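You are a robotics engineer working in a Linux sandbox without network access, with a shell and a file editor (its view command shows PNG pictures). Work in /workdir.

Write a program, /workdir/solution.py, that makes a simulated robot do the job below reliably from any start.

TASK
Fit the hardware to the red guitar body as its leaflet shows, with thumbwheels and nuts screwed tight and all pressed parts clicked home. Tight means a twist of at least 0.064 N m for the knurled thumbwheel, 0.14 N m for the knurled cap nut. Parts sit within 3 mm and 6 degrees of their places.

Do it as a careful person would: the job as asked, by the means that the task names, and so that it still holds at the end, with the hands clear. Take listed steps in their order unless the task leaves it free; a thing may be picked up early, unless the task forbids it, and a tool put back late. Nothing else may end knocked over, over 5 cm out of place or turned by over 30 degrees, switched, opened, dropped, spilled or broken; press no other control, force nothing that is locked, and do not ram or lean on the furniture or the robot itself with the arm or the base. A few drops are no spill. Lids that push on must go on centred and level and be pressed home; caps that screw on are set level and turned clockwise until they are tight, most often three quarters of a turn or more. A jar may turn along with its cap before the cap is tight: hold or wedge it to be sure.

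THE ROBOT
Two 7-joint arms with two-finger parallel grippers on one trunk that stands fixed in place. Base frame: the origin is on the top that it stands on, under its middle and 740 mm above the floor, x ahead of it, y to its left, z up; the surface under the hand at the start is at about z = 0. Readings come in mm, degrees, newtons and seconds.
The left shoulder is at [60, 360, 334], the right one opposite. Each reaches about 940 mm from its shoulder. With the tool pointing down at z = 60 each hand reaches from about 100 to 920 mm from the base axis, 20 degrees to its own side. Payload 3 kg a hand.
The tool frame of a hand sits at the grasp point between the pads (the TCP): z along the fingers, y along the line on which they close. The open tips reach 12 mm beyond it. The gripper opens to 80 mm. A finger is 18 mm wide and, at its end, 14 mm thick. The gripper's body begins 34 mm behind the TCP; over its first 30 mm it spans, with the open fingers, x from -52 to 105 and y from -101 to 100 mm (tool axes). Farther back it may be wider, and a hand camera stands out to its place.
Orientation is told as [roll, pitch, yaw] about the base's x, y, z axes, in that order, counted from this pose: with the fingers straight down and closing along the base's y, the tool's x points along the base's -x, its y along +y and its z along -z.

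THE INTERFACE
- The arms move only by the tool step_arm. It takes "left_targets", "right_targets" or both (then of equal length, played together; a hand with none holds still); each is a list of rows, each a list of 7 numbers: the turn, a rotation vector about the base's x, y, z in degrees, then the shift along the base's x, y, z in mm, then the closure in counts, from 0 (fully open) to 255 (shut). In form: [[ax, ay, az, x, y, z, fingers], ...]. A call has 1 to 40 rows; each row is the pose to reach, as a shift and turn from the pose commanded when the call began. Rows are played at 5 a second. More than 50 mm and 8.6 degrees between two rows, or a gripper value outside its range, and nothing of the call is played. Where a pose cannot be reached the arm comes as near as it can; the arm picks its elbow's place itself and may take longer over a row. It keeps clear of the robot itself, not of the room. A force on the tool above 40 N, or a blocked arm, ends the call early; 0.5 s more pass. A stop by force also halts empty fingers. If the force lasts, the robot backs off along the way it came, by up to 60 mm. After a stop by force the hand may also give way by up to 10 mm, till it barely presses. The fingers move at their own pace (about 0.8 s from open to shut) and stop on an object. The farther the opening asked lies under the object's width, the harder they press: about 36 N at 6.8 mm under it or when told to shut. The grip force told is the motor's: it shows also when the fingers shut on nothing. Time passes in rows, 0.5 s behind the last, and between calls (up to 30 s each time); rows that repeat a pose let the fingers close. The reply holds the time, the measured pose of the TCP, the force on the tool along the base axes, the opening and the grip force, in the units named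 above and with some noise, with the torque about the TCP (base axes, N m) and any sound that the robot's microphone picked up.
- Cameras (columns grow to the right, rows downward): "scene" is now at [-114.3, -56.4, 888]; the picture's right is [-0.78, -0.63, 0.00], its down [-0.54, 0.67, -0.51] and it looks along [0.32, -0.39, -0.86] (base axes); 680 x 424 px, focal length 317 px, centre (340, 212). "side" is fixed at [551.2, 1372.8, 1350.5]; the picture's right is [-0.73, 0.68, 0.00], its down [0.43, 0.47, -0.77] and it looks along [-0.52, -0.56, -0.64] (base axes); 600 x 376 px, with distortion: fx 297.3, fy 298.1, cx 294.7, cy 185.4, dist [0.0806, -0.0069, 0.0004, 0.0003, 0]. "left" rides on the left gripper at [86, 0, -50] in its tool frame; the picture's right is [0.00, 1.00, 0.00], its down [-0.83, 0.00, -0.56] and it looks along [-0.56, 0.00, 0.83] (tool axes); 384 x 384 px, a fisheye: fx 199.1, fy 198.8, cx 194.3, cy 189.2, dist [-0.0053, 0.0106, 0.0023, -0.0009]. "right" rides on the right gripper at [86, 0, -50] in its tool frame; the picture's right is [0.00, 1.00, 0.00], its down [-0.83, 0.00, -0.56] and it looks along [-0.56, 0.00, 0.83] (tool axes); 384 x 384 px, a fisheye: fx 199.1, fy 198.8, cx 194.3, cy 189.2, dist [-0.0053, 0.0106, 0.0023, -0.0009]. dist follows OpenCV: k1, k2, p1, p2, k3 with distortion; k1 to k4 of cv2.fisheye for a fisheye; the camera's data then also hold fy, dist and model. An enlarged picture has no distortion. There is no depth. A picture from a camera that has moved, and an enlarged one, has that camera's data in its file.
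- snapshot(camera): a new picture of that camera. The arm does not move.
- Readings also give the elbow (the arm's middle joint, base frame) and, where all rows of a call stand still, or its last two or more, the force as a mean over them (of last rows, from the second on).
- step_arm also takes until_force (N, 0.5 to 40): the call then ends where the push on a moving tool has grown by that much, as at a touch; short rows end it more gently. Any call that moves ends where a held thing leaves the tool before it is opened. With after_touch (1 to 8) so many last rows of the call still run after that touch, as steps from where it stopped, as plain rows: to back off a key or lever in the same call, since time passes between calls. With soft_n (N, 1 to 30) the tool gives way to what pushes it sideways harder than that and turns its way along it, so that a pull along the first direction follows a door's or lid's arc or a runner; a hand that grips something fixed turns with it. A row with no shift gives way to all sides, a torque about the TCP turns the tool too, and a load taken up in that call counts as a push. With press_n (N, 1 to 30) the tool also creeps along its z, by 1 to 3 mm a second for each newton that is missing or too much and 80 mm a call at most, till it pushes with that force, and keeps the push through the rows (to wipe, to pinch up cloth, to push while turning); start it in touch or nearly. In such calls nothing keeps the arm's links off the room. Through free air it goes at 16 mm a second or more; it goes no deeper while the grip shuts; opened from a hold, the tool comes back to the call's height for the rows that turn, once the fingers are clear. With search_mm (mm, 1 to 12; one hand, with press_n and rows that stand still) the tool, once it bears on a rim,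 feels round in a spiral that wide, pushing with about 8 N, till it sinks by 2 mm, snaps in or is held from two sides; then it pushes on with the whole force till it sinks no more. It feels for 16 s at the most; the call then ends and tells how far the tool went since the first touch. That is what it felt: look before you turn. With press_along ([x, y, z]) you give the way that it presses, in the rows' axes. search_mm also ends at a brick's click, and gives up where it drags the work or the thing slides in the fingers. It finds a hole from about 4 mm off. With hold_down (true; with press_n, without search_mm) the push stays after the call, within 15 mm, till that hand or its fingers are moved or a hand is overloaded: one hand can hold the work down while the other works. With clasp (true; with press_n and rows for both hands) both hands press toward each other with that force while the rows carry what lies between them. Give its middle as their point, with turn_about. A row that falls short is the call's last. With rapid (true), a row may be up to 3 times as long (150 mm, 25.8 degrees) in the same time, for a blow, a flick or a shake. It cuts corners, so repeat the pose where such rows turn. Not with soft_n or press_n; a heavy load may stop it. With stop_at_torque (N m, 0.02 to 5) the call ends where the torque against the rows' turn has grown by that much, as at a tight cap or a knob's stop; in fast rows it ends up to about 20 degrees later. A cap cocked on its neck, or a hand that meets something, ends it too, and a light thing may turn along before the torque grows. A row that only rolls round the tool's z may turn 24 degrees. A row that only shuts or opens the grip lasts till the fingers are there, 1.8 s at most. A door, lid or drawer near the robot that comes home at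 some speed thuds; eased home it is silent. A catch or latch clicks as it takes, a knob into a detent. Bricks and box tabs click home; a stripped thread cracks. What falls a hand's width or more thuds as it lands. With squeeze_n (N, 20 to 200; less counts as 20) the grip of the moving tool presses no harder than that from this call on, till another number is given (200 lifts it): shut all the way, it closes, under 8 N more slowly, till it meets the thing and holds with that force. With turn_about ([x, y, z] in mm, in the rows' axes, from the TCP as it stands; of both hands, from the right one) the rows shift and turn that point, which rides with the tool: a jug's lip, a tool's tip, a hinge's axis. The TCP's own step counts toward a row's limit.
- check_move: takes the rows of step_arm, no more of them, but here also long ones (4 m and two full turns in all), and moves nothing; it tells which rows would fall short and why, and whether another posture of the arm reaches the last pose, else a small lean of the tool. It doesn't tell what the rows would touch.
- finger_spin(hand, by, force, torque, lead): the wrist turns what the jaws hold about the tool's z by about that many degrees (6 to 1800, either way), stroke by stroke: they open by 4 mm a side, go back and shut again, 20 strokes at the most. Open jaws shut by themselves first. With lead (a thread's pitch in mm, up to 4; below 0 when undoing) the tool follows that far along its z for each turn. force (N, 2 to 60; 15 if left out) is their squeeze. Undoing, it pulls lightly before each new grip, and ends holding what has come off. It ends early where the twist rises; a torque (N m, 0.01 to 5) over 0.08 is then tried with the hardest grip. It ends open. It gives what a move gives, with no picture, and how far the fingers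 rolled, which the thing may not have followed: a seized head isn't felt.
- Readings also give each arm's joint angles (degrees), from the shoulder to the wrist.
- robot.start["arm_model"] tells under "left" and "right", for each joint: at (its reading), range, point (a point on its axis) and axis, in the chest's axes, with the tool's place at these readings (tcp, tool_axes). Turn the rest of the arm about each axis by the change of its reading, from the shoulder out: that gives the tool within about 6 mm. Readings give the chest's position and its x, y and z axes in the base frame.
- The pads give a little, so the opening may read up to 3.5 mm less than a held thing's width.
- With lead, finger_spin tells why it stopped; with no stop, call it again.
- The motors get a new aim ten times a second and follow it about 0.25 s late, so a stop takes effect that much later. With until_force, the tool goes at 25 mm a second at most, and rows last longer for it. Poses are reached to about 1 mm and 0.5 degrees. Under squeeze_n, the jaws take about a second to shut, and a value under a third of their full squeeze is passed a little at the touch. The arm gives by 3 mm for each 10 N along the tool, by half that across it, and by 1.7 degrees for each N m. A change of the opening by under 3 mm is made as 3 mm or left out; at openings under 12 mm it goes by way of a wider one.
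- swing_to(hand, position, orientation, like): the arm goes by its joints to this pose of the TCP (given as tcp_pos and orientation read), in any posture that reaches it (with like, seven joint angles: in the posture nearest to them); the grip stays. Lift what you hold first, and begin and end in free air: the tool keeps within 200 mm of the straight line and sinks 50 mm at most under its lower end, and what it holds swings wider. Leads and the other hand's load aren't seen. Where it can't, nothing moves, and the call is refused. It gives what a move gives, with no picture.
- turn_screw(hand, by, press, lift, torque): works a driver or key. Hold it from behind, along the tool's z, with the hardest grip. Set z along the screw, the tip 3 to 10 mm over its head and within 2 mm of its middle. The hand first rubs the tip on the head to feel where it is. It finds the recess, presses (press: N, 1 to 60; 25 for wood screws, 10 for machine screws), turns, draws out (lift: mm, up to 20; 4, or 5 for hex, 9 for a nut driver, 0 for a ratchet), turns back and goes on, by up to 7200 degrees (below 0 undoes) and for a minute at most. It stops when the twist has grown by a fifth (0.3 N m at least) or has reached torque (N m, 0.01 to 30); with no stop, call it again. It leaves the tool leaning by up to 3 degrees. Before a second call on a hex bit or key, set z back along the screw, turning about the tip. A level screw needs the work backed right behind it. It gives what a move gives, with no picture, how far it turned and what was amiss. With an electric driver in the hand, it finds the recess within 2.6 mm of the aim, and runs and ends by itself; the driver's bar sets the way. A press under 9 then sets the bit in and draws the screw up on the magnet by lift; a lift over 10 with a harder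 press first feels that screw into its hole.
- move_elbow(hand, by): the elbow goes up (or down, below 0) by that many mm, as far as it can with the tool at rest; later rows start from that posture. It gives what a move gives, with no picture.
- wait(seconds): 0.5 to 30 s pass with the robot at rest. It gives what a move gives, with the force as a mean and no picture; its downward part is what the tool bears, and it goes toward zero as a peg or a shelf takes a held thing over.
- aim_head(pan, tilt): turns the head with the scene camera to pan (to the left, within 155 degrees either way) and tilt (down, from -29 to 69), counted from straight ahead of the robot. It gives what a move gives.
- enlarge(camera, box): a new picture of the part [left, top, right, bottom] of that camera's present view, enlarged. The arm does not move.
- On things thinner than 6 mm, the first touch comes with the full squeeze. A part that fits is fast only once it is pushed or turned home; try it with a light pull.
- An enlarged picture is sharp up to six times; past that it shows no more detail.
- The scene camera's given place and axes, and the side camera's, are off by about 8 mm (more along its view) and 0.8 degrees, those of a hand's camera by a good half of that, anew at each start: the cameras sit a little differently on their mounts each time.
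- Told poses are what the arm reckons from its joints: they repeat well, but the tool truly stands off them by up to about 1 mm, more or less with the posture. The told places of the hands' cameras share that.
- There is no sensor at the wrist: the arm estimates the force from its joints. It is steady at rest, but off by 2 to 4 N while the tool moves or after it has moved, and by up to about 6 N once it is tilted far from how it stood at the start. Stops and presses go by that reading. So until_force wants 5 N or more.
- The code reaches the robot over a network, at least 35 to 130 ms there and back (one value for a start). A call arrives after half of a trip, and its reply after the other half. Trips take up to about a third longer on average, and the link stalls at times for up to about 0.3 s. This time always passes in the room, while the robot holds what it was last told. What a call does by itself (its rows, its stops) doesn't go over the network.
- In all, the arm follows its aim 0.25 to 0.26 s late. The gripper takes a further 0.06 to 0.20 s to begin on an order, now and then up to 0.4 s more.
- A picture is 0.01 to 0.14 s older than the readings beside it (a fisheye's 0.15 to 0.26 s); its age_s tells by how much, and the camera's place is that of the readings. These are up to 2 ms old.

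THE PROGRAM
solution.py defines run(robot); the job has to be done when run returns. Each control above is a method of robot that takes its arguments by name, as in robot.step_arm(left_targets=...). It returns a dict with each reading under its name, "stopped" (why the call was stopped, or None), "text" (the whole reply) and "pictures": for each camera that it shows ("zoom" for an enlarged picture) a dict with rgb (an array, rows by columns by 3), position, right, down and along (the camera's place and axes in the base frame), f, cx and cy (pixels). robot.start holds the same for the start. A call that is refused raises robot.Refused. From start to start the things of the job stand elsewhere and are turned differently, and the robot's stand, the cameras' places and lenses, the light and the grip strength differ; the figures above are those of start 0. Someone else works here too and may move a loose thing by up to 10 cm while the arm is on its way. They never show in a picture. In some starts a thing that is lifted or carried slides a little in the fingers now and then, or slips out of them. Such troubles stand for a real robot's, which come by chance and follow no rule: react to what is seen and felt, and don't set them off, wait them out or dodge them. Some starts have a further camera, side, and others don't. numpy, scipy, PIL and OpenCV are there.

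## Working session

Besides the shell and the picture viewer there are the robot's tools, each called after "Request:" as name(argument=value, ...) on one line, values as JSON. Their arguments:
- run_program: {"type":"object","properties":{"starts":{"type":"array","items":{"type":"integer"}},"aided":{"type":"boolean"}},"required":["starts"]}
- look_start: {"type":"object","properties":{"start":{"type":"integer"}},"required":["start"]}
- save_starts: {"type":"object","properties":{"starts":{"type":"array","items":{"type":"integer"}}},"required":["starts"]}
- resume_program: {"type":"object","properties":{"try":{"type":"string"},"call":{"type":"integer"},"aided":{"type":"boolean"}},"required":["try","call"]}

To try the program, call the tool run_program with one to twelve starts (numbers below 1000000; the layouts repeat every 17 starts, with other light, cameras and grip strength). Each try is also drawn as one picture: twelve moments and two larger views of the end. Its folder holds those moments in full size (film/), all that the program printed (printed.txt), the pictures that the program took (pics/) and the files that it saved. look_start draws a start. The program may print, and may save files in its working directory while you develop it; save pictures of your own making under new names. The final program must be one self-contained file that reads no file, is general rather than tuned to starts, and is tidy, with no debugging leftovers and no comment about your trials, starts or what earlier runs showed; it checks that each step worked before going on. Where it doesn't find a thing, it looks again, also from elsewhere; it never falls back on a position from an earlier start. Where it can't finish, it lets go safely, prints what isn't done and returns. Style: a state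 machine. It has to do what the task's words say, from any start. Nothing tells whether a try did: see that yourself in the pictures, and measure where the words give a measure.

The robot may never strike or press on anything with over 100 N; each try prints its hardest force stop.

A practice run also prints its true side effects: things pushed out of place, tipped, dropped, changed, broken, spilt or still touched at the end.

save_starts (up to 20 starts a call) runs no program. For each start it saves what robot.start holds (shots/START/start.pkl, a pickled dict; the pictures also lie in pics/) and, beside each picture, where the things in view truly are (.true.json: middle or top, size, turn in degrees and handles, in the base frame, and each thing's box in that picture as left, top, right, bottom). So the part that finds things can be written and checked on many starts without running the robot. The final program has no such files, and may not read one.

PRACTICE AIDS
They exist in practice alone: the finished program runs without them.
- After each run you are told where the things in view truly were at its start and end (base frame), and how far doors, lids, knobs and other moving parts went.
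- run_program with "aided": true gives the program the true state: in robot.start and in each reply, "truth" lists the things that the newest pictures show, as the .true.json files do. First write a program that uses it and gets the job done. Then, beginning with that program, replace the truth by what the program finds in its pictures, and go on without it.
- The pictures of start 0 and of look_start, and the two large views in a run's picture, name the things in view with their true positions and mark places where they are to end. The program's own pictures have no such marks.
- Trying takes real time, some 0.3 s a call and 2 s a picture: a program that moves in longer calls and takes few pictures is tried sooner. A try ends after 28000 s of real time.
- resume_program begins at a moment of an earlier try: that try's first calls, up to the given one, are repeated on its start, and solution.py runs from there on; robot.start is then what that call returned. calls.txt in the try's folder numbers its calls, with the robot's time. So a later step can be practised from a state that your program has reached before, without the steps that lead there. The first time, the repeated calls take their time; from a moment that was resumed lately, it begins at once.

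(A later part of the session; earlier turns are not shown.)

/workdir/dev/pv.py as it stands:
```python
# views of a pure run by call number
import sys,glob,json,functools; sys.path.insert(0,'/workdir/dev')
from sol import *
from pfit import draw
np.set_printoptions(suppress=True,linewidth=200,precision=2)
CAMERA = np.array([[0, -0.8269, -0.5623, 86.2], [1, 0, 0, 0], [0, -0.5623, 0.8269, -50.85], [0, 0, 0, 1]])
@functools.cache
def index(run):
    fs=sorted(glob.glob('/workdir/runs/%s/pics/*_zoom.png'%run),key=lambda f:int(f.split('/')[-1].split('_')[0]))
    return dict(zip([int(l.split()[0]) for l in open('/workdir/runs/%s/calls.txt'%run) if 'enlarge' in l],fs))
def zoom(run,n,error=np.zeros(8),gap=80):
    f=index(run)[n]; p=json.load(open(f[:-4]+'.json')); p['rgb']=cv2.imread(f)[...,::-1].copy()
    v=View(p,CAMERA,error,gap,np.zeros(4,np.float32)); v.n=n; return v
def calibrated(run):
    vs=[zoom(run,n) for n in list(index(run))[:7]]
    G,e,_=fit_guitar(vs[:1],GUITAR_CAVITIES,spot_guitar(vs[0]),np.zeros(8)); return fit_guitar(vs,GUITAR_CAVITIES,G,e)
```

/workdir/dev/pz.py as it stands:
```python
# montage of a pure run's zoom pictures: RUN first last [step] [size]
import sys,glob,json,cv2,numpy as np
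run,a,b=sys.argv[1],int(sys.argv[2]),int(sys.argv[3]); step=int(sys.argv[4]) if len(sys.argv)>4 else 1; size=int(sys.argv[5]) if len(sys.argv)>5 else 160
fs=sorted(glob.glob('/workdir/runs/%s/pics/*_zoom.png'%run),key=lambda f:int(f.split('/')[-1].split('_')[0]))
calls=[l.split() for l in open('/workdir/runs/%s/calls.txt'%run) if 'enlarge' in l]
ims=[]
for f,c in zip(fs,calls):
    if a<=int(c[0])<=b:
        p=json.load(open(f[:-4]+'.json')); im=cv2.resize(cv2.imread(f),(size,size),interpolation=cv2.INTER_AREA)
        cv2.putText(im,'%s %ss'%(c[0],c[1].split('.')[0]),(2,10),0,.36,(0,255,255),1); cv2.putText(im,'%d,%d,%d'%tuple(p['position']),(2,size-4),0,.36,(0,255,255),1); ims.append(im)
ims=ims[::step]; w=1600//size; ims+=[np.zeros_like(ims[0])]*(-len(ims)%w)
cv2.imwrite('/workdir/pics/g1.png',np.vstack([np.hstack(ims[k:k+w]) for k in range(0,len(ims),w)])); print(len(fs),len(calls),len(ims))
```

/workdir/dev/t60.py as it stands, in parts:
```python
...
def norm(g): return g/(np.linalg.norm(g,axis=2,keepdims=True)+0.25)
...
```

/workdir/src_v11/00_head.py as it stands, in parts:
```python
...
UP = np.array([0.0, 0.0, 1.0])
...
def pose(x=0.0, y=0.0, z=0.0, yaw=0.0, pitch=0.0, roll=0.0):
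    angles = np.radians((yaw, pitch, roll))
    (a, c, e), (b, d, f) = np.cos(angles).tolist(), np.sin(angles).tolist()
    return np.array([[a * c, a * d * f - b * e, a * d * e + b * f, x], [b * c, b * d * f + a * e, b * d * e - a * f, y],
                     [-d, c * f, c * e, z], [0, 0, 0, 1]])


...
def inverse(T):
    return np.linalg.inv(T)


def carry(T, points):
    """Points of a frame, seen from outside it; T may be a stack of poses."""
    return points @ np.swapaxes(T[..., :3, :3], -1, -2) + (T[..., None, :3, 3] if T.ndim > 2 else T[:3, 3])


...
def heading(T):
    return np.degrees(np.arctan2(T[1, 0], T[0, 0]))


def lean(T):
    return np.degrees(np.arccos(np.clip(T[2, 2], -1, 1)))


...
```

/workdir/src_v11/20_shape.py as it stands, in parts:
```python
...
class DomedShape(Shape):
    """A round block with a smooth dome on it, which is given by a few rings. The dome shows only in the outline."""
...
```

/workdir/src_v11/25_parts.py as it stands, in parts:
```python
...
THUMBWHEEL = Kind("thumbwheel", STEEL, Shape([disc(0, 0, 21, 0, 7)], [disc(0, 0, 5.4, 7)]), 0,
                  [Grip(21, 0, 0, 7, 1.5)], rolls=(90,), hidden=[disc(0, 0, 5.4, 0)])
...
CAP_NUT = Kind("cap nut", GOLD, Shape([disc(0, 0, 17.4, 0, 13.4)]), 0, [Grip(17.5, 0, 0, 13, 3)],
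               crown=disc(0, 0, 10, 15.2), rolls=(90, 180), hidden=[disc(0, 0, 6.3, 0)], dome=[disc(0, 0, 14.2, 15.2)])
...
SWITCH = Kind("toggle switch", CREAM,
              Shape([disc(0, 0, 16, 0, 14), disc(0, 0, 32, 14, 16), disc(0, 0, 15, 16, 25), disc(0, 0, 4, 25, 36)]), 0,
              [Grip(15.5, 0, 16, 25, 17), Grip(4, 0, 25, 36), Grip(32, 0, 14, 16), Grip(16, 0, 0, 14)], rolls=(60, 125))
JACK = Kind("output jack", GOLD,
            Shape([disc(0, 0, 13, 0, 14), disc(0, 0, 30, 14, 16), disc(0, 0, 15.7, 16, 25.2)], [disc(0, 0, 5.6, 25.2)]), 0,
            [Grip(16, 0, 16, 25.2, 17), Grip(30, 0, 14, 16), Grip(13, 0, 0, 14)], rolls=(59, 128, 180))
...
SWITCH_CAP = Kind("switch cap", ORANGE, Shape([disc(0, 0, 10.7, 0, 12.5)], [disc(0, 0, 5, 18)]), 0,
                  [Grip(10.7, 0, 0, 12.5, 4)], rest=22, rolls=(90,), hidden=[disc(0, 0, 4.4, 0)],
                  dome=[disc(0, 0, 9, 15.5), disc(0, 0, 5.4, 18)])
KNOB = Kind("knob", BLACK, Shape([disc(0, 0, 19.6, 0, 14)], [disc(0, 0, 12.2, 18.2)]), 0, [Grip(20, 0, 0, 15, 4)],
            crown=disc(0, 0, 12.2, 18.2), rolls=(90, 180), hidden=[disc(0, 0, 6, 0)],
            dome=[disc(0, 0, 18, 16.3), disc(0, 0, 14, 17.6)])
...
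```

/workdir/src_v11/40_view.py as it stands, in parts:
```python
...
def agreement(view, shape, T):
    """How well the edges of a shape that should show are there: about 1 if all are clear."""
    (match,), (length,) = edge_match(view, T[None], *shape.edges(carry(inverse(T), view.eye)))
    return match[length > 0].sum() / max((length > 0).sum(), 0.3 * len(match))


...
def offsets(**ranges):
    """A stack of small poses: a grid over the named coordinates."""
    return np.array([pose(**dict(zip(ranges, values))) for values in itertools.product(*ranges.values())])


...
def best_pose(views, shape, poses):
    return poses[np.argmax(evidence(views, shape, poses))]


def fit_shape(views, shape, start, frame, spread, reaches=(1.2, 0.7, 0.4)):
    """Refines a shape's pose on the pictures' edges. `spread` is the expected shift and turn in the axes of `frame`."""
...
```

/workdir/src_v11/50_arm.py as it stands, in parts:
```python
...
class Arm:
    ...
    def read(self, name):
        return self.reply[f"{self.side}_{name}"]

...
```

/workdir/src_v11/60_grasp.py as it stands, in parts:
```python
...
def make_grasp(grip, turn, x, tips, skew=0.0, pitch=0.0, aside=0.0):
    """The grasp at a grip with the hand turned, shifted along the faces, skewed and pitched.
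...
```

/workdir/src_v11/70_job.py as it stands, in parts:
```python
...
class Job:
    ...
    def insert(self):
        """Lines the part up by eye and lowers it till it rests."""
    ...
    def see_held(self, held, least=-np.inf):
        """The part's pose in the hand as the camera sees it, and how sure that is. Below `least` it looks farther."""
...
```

View /workdir/pics/g1.png

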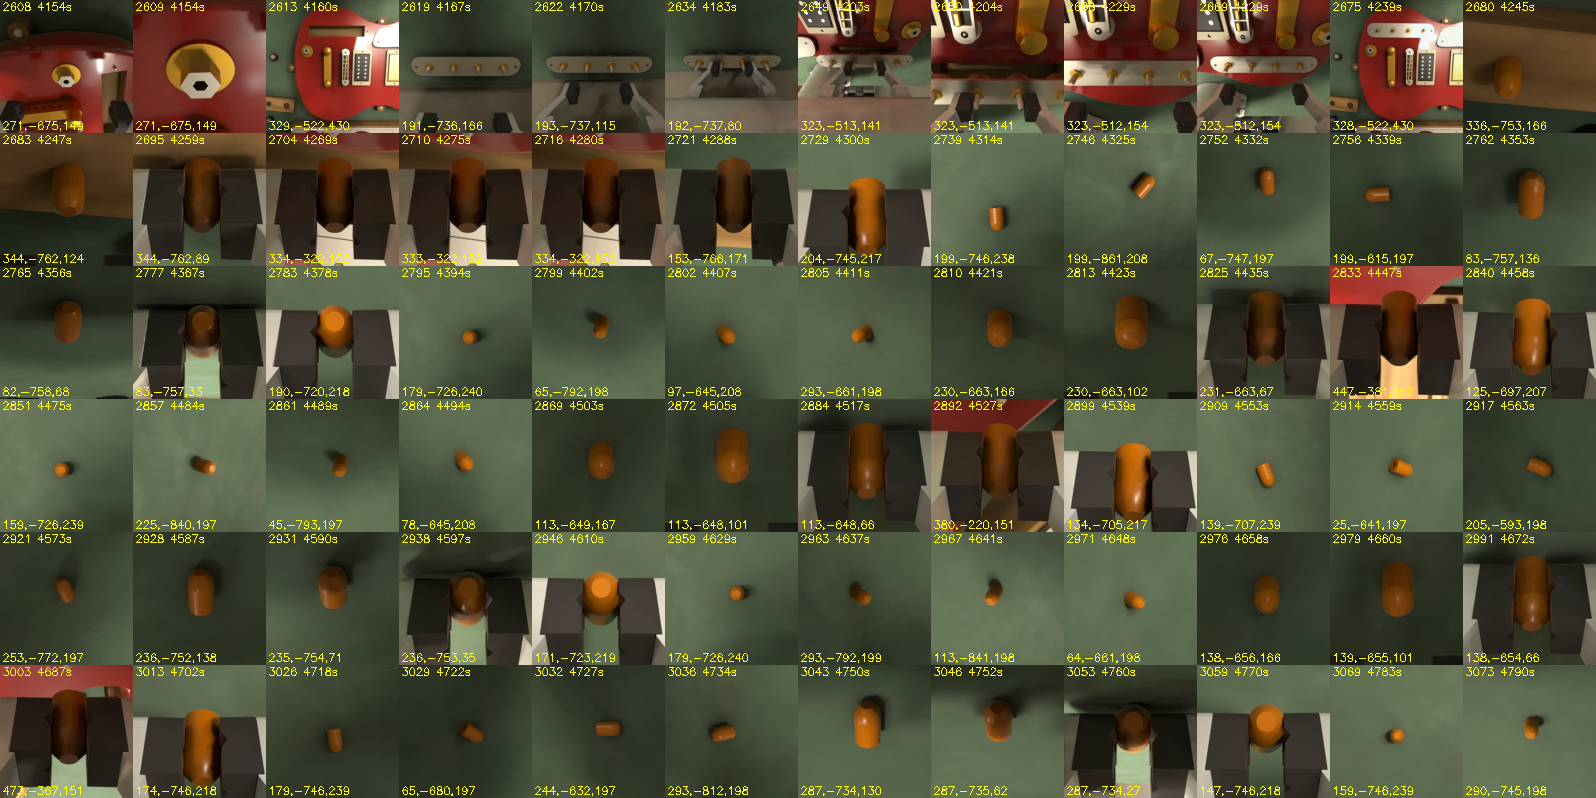

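```bash
cd /workdir; cat > dev/t78.py <<'E'
import sys; sys.path.insert(0,'/workdir/dev')
import pv, zv
from pv import *
name=sys.argv[1]; kind={k.name:k for k in (SWITCH_CAP,CAP_NUT,THUMBWHEEL,JACK,KNOB,SWITCH)}[name]; pairs=[]
if kind is SWITCH_CAP:
    for run,ps in (('044_start802',((1525,1534),(1636,1649),(1749,1758))),('044_start803',((2695,2704),(2695,2721),(2825,2833),(2884,2892),(2991,3003),(3109,3120)))):
        e=calibrated(run)[1]; pairs+=[(run,pv.zoom(run,a,e,10),pv.zoom(run,b,e,10)) for a,b in ps]
for f in sorted(glob.glob('/workdir/runs/04[0-3]_*/log.txt')+glob.glob('/workdir/runs/03[5-9]_*/log.txt')):
    run=f.split('/')[-2]; t=open(f).read()
    for m in re.finditer(r'LOCATE %s at .* square .*\n(?:      .*\n)*  \[.*\] PICK \n      #(\d+) see_held.*\n(?:      .*\n)*  \[.*\] CARRY \n(?:      .*\n)*  \[.*\] INSERT \n      #(\d+) see_held'%name,t) if (re:=__import__('re')) else ():
        try: pairs.append((run,*(zv.zoom(run,int(n),np.zeros(4,np.float32)) for n in m.groups())))
        except Exception as e: pass
grip=kind.grips[0]; held=inverse(make_grasp(grip,0,0,grip.tips).tool)
def fits(view,shape,held,n=3):
    pads = pose(*carry(view.tool, 6 * UP), yaw=heading(view.tool @ pose(yaw=90)) - 90); shifts = dict(x=np.arange(-3, 3.1), z=np.arange(-7, 1.1)); out=[]
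    for slides in (offsets(x=[0]), offsets(**shifts), offsets(**shifts, pitch=range(-75, 76, 3)))[:n]:
        T = best_pose([view], shape, pads @ slides @ inverse(pads) @ view.tool @ held)
        T = fit_shape([view], shape, T, pads, (0.5, 0.3, 1.5, 0.5, 4, bool(kind.symmetry)), (2, 1.2, 0.7, 0.4))
        out.append((inverse(view.tool)@T,agreement(view,shape,T)))
    return out
shapes=[kind.shape]+([DomedShape(kind.body,kind.dome,kind.shape.marks)] if kind.dome else [])
for run,a,b in pairs[:int(sys.argv[2])]:
    line='%s %4d'%(run[:3]+run[9:],b.n)
    for shape in shapes:
        (H,s),=fits(a,shape,held,1); line+=' || %.2f:'%s
        for T,s in fits(b,shape,H): line+=' %.2f(%.1f,%2.0f)'%(s,np.linalg.norm(T[:3,3]-H[:3,3]),lean(T@inverse(H)))
    print(line)
E
time python3 dev/t78.py "switch cap" 26
```

```text
044802 1534 || 0.09: 0.17(0.1, 0) 0.10(2.5, 0) 0.18(3.5,31) || 0.46: 0.61(0.2, 1) 0.61(0.2, 1) 0.48(2.6,15)
044802 1649 || 0.06: 0.13(0.2, 0) 0.16(1.3, 1) 0.19(8.1,51) || 0.44: 0.61(0.2, 0) 0.61(0.2, 0) 0.61(0.2, 0)
044802 1758 || 0.11: 0.25(0.2, 0) 0.25(0.2, 0) 0.24(9.3,67) || 0.42: 0.68(0.2, 0) 0.68(0.2, 0) 0.68(0.2, 0)
044803 2704 || 0.18: 0.38(0.2, 0) 0.38(0.2, 0) 0.23(4.9,51) || 0.63: 1.04(0.1, 0) 1.04(0.1, 0) 1.04(0.1, 0)
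044803 2721 || 0.18: 0.32(0.2, 0) 0.32(0.2, 0) 0.33(4.9,51) || 0.63: 0.95(0.2, 0) 0.95(0.2, 0) 0.95(0.2, 0)
044803 2833 || 0.32: 0.37(0.2, 0) 0.37(0.2, 0) 0.29(3.5,31) || 0.72: 0.94(0.2, 0) 0.94(0.2, 0) 0.94(0.2, 0)
044803 2892 || 0.24: 0.27(0.1, 0) 0.27(0.1, 0) 0.26(3.9,51) || 0.69: 0.81(0.1, 0) 0.81(0.1, 0) 0.81(0.1, 0)
044803 3003 || 0.22: 0.28(0.2, 1) 0.16(3.5, 1) 0.26(8.7,51) || 0.73: 0.94(0.2, 0) 0.94(0.2, 0) 0.94(0.2, 0)
044803 3120 || 0.22: 0.39(0.1, 0) 0.39(0.1, 0) 0.34(7.8,51) || 0.62: 0.97(0.2, 0) 0.97(0.2, 0) 0.97(0.2, 0)
037204 2174 || 0.48: 0.53(0.1, 0) 0.53(0.1, 0) 0.53(0.1, 0) || 0.98: 1.05(0.1, 0) 1.05(0.1, 0) 1.05(0.1, 0)
037205 1495 || 0.48: 0.51(0.1, 0) 0.51(0.1, 0) 0.51(0.1, 0) || 0.92: 1.01(0.0, 0) 1.01(0.0, 0) 1.01(0.0, 0)
037207 2291 || 0.43: 0.50(0.2, 1) 0.50(0.2, 1) 0.54(0.9, 5) || 0.73: 0.81(0.3, 1) 1.12(2.1, 1) 1.12(2.1, 1)
037208 2049 || 0.41: 0.48(0.2, 1) 0.48(0.2, 1) 0.48(0.2, 1) || 0.91: 0.95(0.2, 1) 0.95(0.2, 1) 0.92(0.4, 2)
037209 1626 || 0.41: 0.63(0.1, 0) 0.63(0.1, 0) 0.63(0.1, 0) || 0.94: 1.10(0.0, 0) 1.10(0.0, 0) 1.10(0.0, 0)
037210 2375 || 0.41: 0.52(0.2, 0) 0.50(1.2, 1) 0.50(1.2, 1) || 0.85: 1.12(0.2, 0) 1.08(1.2, 1) 1.03(1.1, 2)
037211 2356 || 0.48: 0.58(0.2, 0) 0.28(2.2, 2) 0.49(1.0, 3) || 1.03: 1.04(0.2, 0) 0.80(2.0, 1) 0.84(1.8, 3)
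037215 2095 || 0.48: 0.74(0.0, 0) 0.74(0.0, 0) 0.74(0.0, 0) || 0.86: 1.13(0.1, 0) 1.13(0.1, 0) 1.13(0.1, 0)
037216 1542 || 0.56: 0.67(0.0, 0) 0.67(0.0, 0) 0.67(0.0, 0) || 1.09: 1.13(0.0, 0) 1.13(0.0, 0) 1.13(0.0, 0)
042614 1855 || 0.31: 0.59(0.2, 1) 0.59(0.2, 1) 0.57(0.4, 2) || 0.82: 1.09(0.1, 0) 1.09(0.1, 0) 1.09(0.1, 0)
042617 1739 || 0.52: 0.58(0.0, 0) 0.58(0.0, 0) 0.58(0.0, 0) || 1.01: 1.00(0.0, 0) 1.00(0.0, 0) 1.00(0.0, 0)
042619 1942 || 0.25: 0.32(0.2, 0) 0.41(1.4, 0) 0.29(6.3,21) || 0.63: 0.82(0.1, 1) 0.82(0.1, 1) 0.82(0.1, 1)
042619 2063 || 0.18: 0.35(0.2, 0) 0.38(1.4, 1) 0.38(1.4, 1) || 0.63: 0.81(0.2, 0) 0.81(0.2, 0) 0.73(0.4, 2)
042620 1614 || 0.43: 0.59(0.1, 0) 0.59(0.1, 0) 0.59(0.1, 0) || 0.89: 1.18(0.1, 0) 1.18(0.1, 0) 1.18(0.1, 0)
042621 1825 || 0.12: 0.22(0.2, 0) 0.09(2.2, 1) 0.30(1.9,28) || 0.53: 0.90(0.2, 0) 0.90(0.2, 0) 0.90(0.2, 0)
042622 2036 || 0.29: 0.56(0.1, 0) 0.56(0.1, 0) 0.56(0.1, 0) || 0.87: 1.11(0.1, 0) 1.11(0.1, 0) 1.11(0.1, 0)
042627 1808 || 0.42: 0.44(0.1, 0) 0.44(0.1, 0) 0.44(0.1, 0) || 0.90: 0.93(0.1, 0) 0.93(0.1, 0) 0.93(0.1, 0)
real	0m8.974s
user	0m9.528s
sys	0m0.124s
```

```bash
cd /workdir; python3 dev/t78.py "cap nut" 45 | awk 'NR%2==0'; python3 dev/t78.py "knob" 60 | awk 'NR%5==0'; python3 dev/t78.py "output jack" 60; python3 dev/t78.py "thumbwheel" 90 | sort -k5 | head -12;  python3 dev/t78.py "toggle switch" 90 | sort -k5 | head -5
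```

```text
037204 1079 || 0.93: 0.81(0.2, 0) 0.81(0.2, 0) 0.81(0.2, 0) || 0.60: 0.64(0.2, 1) 0.64(0.2, 1) 0.90(1.0, 6)
037205  919 || 1.02: 0.82(0.2, 0) 0.82(0.2, 0) 0.82(0.2, 0) || 0.53: 0.73(0.3, 2) 0.43(1.4, 3) 0.89(0.6, 3)
037206 1662 || 0.38: 0.36(0.7, 1) 0.33(2.3, 1) 0.59(2.5,12) || 0.63: 0.66(0.4, 1) 0.72(1.1, 1) 0.81(1.5, 4)
037206 1908 || 0.53: 0.58(0.0, 0) 0.91(2.3, 1) 0.91(2.3, 1) || 0.85: 0.81(0.1, 0) 0.81(0.1, 0) 0.81(0.1, 0)
037206 2110 || 0.08: 0.30(0.7, 1) 0.28(0.8, 1) 0.60(9.9,75) || 0.43: 0.42(0.4, 1) 0.42(1.1, 1) 0.74(3.1,23)
037207  975 || 0.28: 0.21(0.2, 1) 0.30(1.5, 1) 0.60(2.2,23) || 0.49: 0.53(0.2, 1) 0.45(2.2, 0) 0.72(1.7,20)
037207 1072 || 0.70: 0.61(0.1, 0) 1.04(2.4, 0) 0.55(4.0,10) || 0.75: 1.00(0.2, 1) 1.00(0.2, 1) 1.05(0.5, 3)
037208  899 || 0.72: 0.73(0.4, 2) 0.73(0.4, 2) 0.70(0.1, 6) || 0.74: 0.95(0.3, 1) 0.81(1.4, 0) 0.81(1.4, 0)
037209  880 || 0.69: 0.77(0.5, 3) 0.77(0.5, 3) 0.93(1.8, 3) || 0.75: 0.71(0.1, 0) 0.57(2.6, 0) 0.79(0.5, 3)
037210 1763 || 0.81: 0.91(0.1, 0) 0.91(0.1, 0) 0.91(0.1, 0) || 0.83: 0.90(0.1, 1) 0.90(0.1, 1) 1.08(0.6, 4)
037211 1119 || 0.78: 0.65(0.1, 0) 0.65(0.1, 0) 0.76(0.4, 9) || 0.76: 0.74(0.1, 0) 0.74(0.1, 0) 0.74(0.1, 0)
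037215 1274 || 0.71: 0.66(0.6, 3) 0.66(0.6, 3) 1.03(1.8, 4) || 0.65: 0.79(0.2, 2) 0.56(3.6, 1) 0.88(2.4, 8)
037216  952 || 0.76: 0.67(0.1, 0) 0.67(0.1, 0) 0.67(0.1, 0) || 0.62: 0.91(0.2, 2) 0.91(0.2, 2) 1.10(0.5, 3)
037217 1331 || 0.65: 0.53(0.1, 0) 0.95(2.4, 1) 0.57(3.5, 6) || 0.69: 0.87(0.1, 1) 0.87(0.1, 1) 0.87(0.1, 1)
037220 2264 || 0.68: 0.71(0.5, 2) 0.71(0.5, 2) 0.63(0.7, 3) || 0.74: 0.80(0.1, 1) 0.80(0.1, 1) 0.87(0.5, 3)
042614 1216 || 0.78: 0.72(0.1, 0) 0.72(0.1, 0) 0.72(0.1, 0) || 0.61: 0.66(0.2, 1) 0.68(1.2, 0) 0.86(0.6, 4)
042616 1286 || 0.74: 0.72(0.5, 2) 0.72(0.5, 2) 0.49(8.7,71) || 0.69: 0.78(0.2, 1) 0.78(0.2, 1) 0.87(0.6, 3)
042617 1049 || 0.73: 0.64(0.1, 0) 0.85(2.3, 1) 0.66(0.3, 9) || 0.78: 0.90(0.2, 1) 0.90(0.2, 1) 0.96(0.5, 3)
042618 2226 || 0.85: 0.91(0.1, 0) 0.91(0.1, 0) 0.91(0.1, 0) || 0.74: 0.72(0.1, 1) 0.74(1.2, 1) 0.81(0.6, 4)
042619 1169 || 0.53: 0.65(0.6, 3) 0.65(0.6, 3) 0.74(2.0, 6) || 0.66: 0.74(0.1, 0) 0.74(0.1, 0) 0.92(0.5, 3)
042620  950 || 0.75: 0.69(0.2, 0) 0.69(0.2, 0) 0.69(0.2, 0) || 0.71: 0.79(0.2, 1) 0.70(1.2, 0) 0.84(0.6, 3)
042621 1055 || 0.64: 0.67(0.1, 0) 0.67(0.1, 0) 0.72(3.7, 9) || 0.42: 0.43(0.3, 1) 0.68(1.3, 0) 0.68(1.3, 0)
037205 1542 || 0.67: 0.75(0.2, 1) 0.75(0.2, 1) 0.72(0.2, 1) || 0.85: 0.94(0.2, 1) 0.94(0.2, 1) 0.86(0.3, 1)
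037208 2094 || 0.73: 0.76(0.1, 0) 0.76(0.1, 0) 0.76(0.1, 0) || 0.91: 0.89(0.1, 0) 0.89(0.1, 0) 0.89(0.1, 0)
037209 1717 || 0.82: 0.65(0.1, 0) 0.65(0.1, 0) 0.65(0.1, 0) || 1.02: 0.74(0.3, 1) 0.74(0.3, 1) 0.74(0.3, 1)
037215 2144 || 0.55: 0.50(0.1, 0) 0.59(2.1, 0) 0.59(2.1, 0) || 0.77: 0.73(0.2, 1) 0.91(2.2, 0) 0.91(2.2, 0)
037216 1638 || 0.78: 0.68(0.1, 1) 0.68(0.1, 1) 0.68(0.1, 1) || 0.92: 0.78(0.2, 1) 0.78(0.2, 1) 0.78(0.2, 1)
042614 2029 || 0.64: 0.59(0.1, 0) 0.59(0.1, 0) 0.59(0.1, 0) || 0.84: 0.75(0.2, 1) 0.75(0.2, 1) 0.75(0.2, 1)
042617 1969 || 0.68: 0.69(0.2, 0) 0.69(0.2, 0) 0.69(0.2, 0) || 0.80: 0.81(0.1, 0) 0.86(2.1, 0) 0.86(2.1, 0)
042620 1671 || 0.76: 0.64(0.2, 0) 0.64(0.2, 0) 0.64(0.2, 0) || 0.92: 0.66(0.3, 1) 0.66(0.3, 1) 0.66(0.3, 1)
042621 1941 || 0.48: 0.74(0.2, 0) 0.74(0.2, 0) 0.74(0.2, 0) || 0.72: 0.91(0.2, 0) 0.91(0.2, 0) 0.91(0.2, 0)
042622 2204 || 0.68: 0.73(0.1, 0) 0.73(0.1, 0) 0.73(0.1, 0) || 0.81: 0.87(0.2, 0) 0.87(0.2, 0) 0.87(0.2, 0)
042627 2054 || 0.76: 0.55(0.2, 1) 0.55(0.2, 1) 0.55(0.2, 1) || 0.90: 0.78(0.3, 1) 0.86(1.3, 1) 0.78(0.3, 1)
037204 1914 || 0.13: 0.15(0.1, 0) 0.40(3.6, 3) 0.41(5.7, 8)
037204 1966 || 0.14: 0.16(1.5, 4) 0.20(6.9, 3) 0.35(11.6,37)
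037204 2024 || 0.12: 0.10(0.3, 1) 0.39(3.2, 3) 0.41(2.5, 7)
037204 2076 || 0.08: 0.48(1.9, 3) 0.47(2.2, 2) 0.52(1.1, 4)
037205 1395 || 0.73: 0.73(0.1, 0) 0.73(0.1, 0) 0.73(0.1, 0)
037207 2089 || 0.68: 0.67(0.1, 0) 0.67(0.1, 0) 0.67(0.1, 0)
037208 1881 || 0.70: 0.76(0.7, 2) 0.54(1.3, 2) 0.73(0.2, 2)
037209 1528 || 0.73: 0.71(0.1, 0) 0.71(0.1, 0) 0.71(0.1, 0)
037210 2273 || 0.75: 0.09(1.1, 3) 0.73(5.4, 3) 0.73(5.6, 3)
037216 1441 || 0.64: 0.68(0.1, 0) 0.68(0.1, 0) 0.68(0.1, 0)
042614 1736 || 0.63: 0.72(0.1, 0) 0.72(0.1, 0) 0.72(0.1, 0)
042617 1623 || 0.78: 0.80(0.1, 0) 0.80(0.1, 0) 0.80(0.1, 0)
042619 1837 || 0.58: 0.66(0.2, 0) 0.66(0.2, 0) 0.66(0.2, 0)
042620 1496 || 0.72: 0.71(0.0, 0) 0.71(0.0, 0) 0.71(0.0, 0)
042621 1707 || 0.64: 0.74(0.3, 0) 0.74(0.3, 0) 0.74(0.3, 0)
042622 1918 || 0.71: 0.74(0.1, 0) 0.74(0.1, 0) 0.74(0.1, 0)
042627 1705 || 0.75: 0.71(0.1, 0) 0.71(0.1, 0) 0.71(0.1, 0)
042628 1618 || 0.65: 0.70(0.1, 0) 0.70(0.1, 0) 0.70(0.1, 0)
037204  623 || 1.09: -0.03(0.2, 0) 1.05(2.4, 1) 1.05(2.4, 1)
041529 1080 || -0.02: -0.14(1.1, 0) 0.85(3.2, 1) 0.85(3.2, 1)
041529 1157 || 0.04: 0.15(2.1, 2) 0.19(3.0, 0) 0.39(5.1,39)
037211  523 || 1.04: 0.64(0.8, 1) 0.63(3.2, 0) 0.65(0.9, 1)
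042616  956 || 1.02: 0.84(0.1, 0) 0.84(0.1, 0) 0.84(0.1, 0)
041514  781 || 0.04: 0.85(0.6, 0) 0.79(1.1, 1) 0.79(1.1, 1)
042627  805 || 1.07: 0.87(0.0, 0) 0.87(0.0, 0) 0.87(0.0, 0)
041530  527 || 0.85: 0.87(0.1, 0) 0.87(0.1, 0) 0.87(0.1, 0)
042622 1037 || 0.89: 0.88(0.1, 0) 0.88(0.1, 0) 0.88(0.1, 0)
042626  824 || 1.02: 0.88(0.1, 0) 0.88(0.1, 0) 0.88(0.1, 0)
042620  623 || 0.99: 0.89(0.0, 0) 0.89(0.0, 0) 0.89(0.0, 0)
03566  579 || 0.99: 0.89(0.1, 0) 0.89(0.1, 0) 0.89(0.1, 0)
037215 1714 || 0.55: 0.28(1.8, 3) 0.54(2.1, 2) 0.66(1.7, 1)
042621 1652 || 0.41: 0.46(0.2, 0) 0.56(1.2, 1) 0.56(1.2, 1)
037216 1393 || 0.55: 0.54(0.2, 0) 0.54(0.2, 0) 0.54(0.2, 0)
042628 1565 || 0.42: 0.54(0.2, 0) 0.63(1.5, 0) 0.63(1.5, 0)
037204 1823 || 0.61: 0.56(0.1, 0) 0.56(0.1, 0) 0.56(0.1, 0)
```

```bash
cd /workdir; python3 dev/pz.py 044_start801 120 900 1 114; awk '{d=$2-p; if(d>14) printf "%s:%d(+%d) ", $1,$2,d; p=$2}' runs/044_start801/calls.txt
```

```text
174 174 126
114:159(+18) 157:242(+31) 232:364(+31) 425:654(+21) 458:720(+31) 512:830(+31) 553:903(+21) 643:1047(+25) 1134:1941(+31) 1167:2007(+31) 1195:2069(+31) 1236:2149(+31) 
```

View /workdir/pics/g1.png

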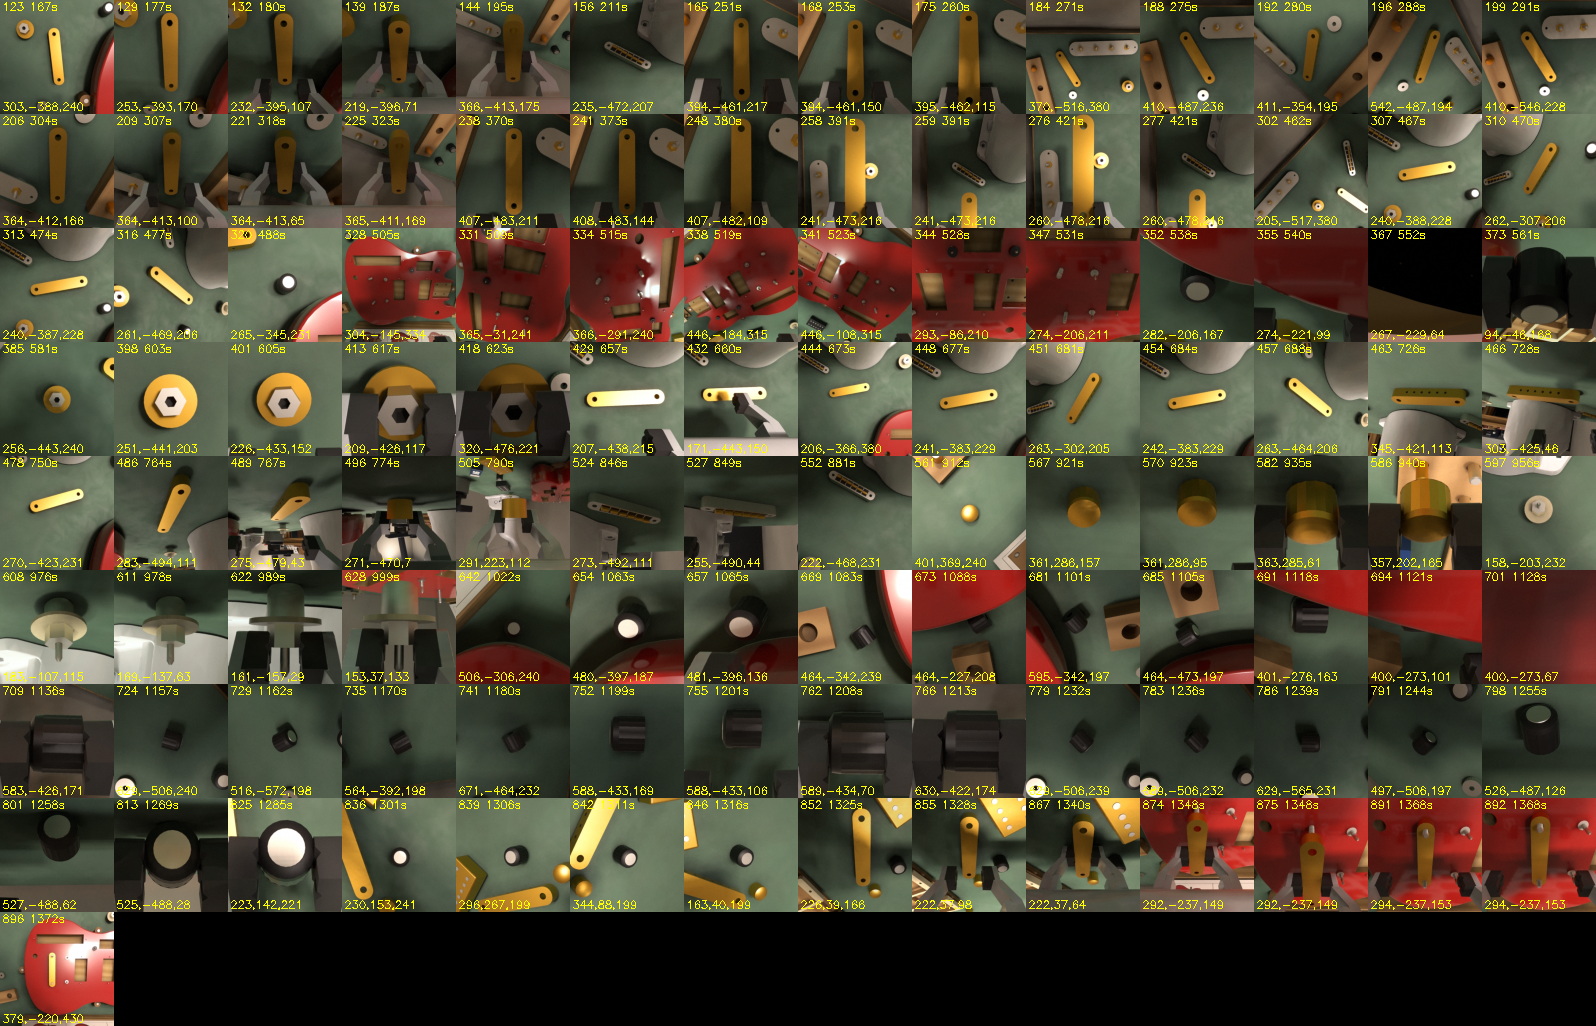

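```bash
cd /workdir; ls; wc -l src/*.py; diff -rq src src_v11; cat dev/ed.py
```

```text
dev
pics
runs
shots
solution.py
src
src_v1
src_v10
src_v11
src_v2
src_v3
src_v4
src_v5
src_v6
src_v7
src_v8
src_v9
start0
    78 src/00_head.py
    98 src/10_kin.py
   195 src/20_shape.py
   286 src/25_parts.py
   120 src/30_room.py
   256 src/40_view.py
   247 src/45_search.py
   344 src/50_arm.py
   404 src/60_grasp.py
   737 src/70_job.py
  2765 total
def sub(p,old,new):
    p='/workdir/src/'+p if '/' not in p else p
    s=open(p).read(); assert s.count(old)==1,(p,old,s.count(old)); open(p,'w').write(s.replace(old,new))
def between(p,a,b,new):
    p='/workdir/src/'+p if '/' not in p else p
    s=open(p).read(); i=s.index(a); j=s.index(b,i) if b else len(s); open(p,'w').write(s[:i]+new+s[j:])
```

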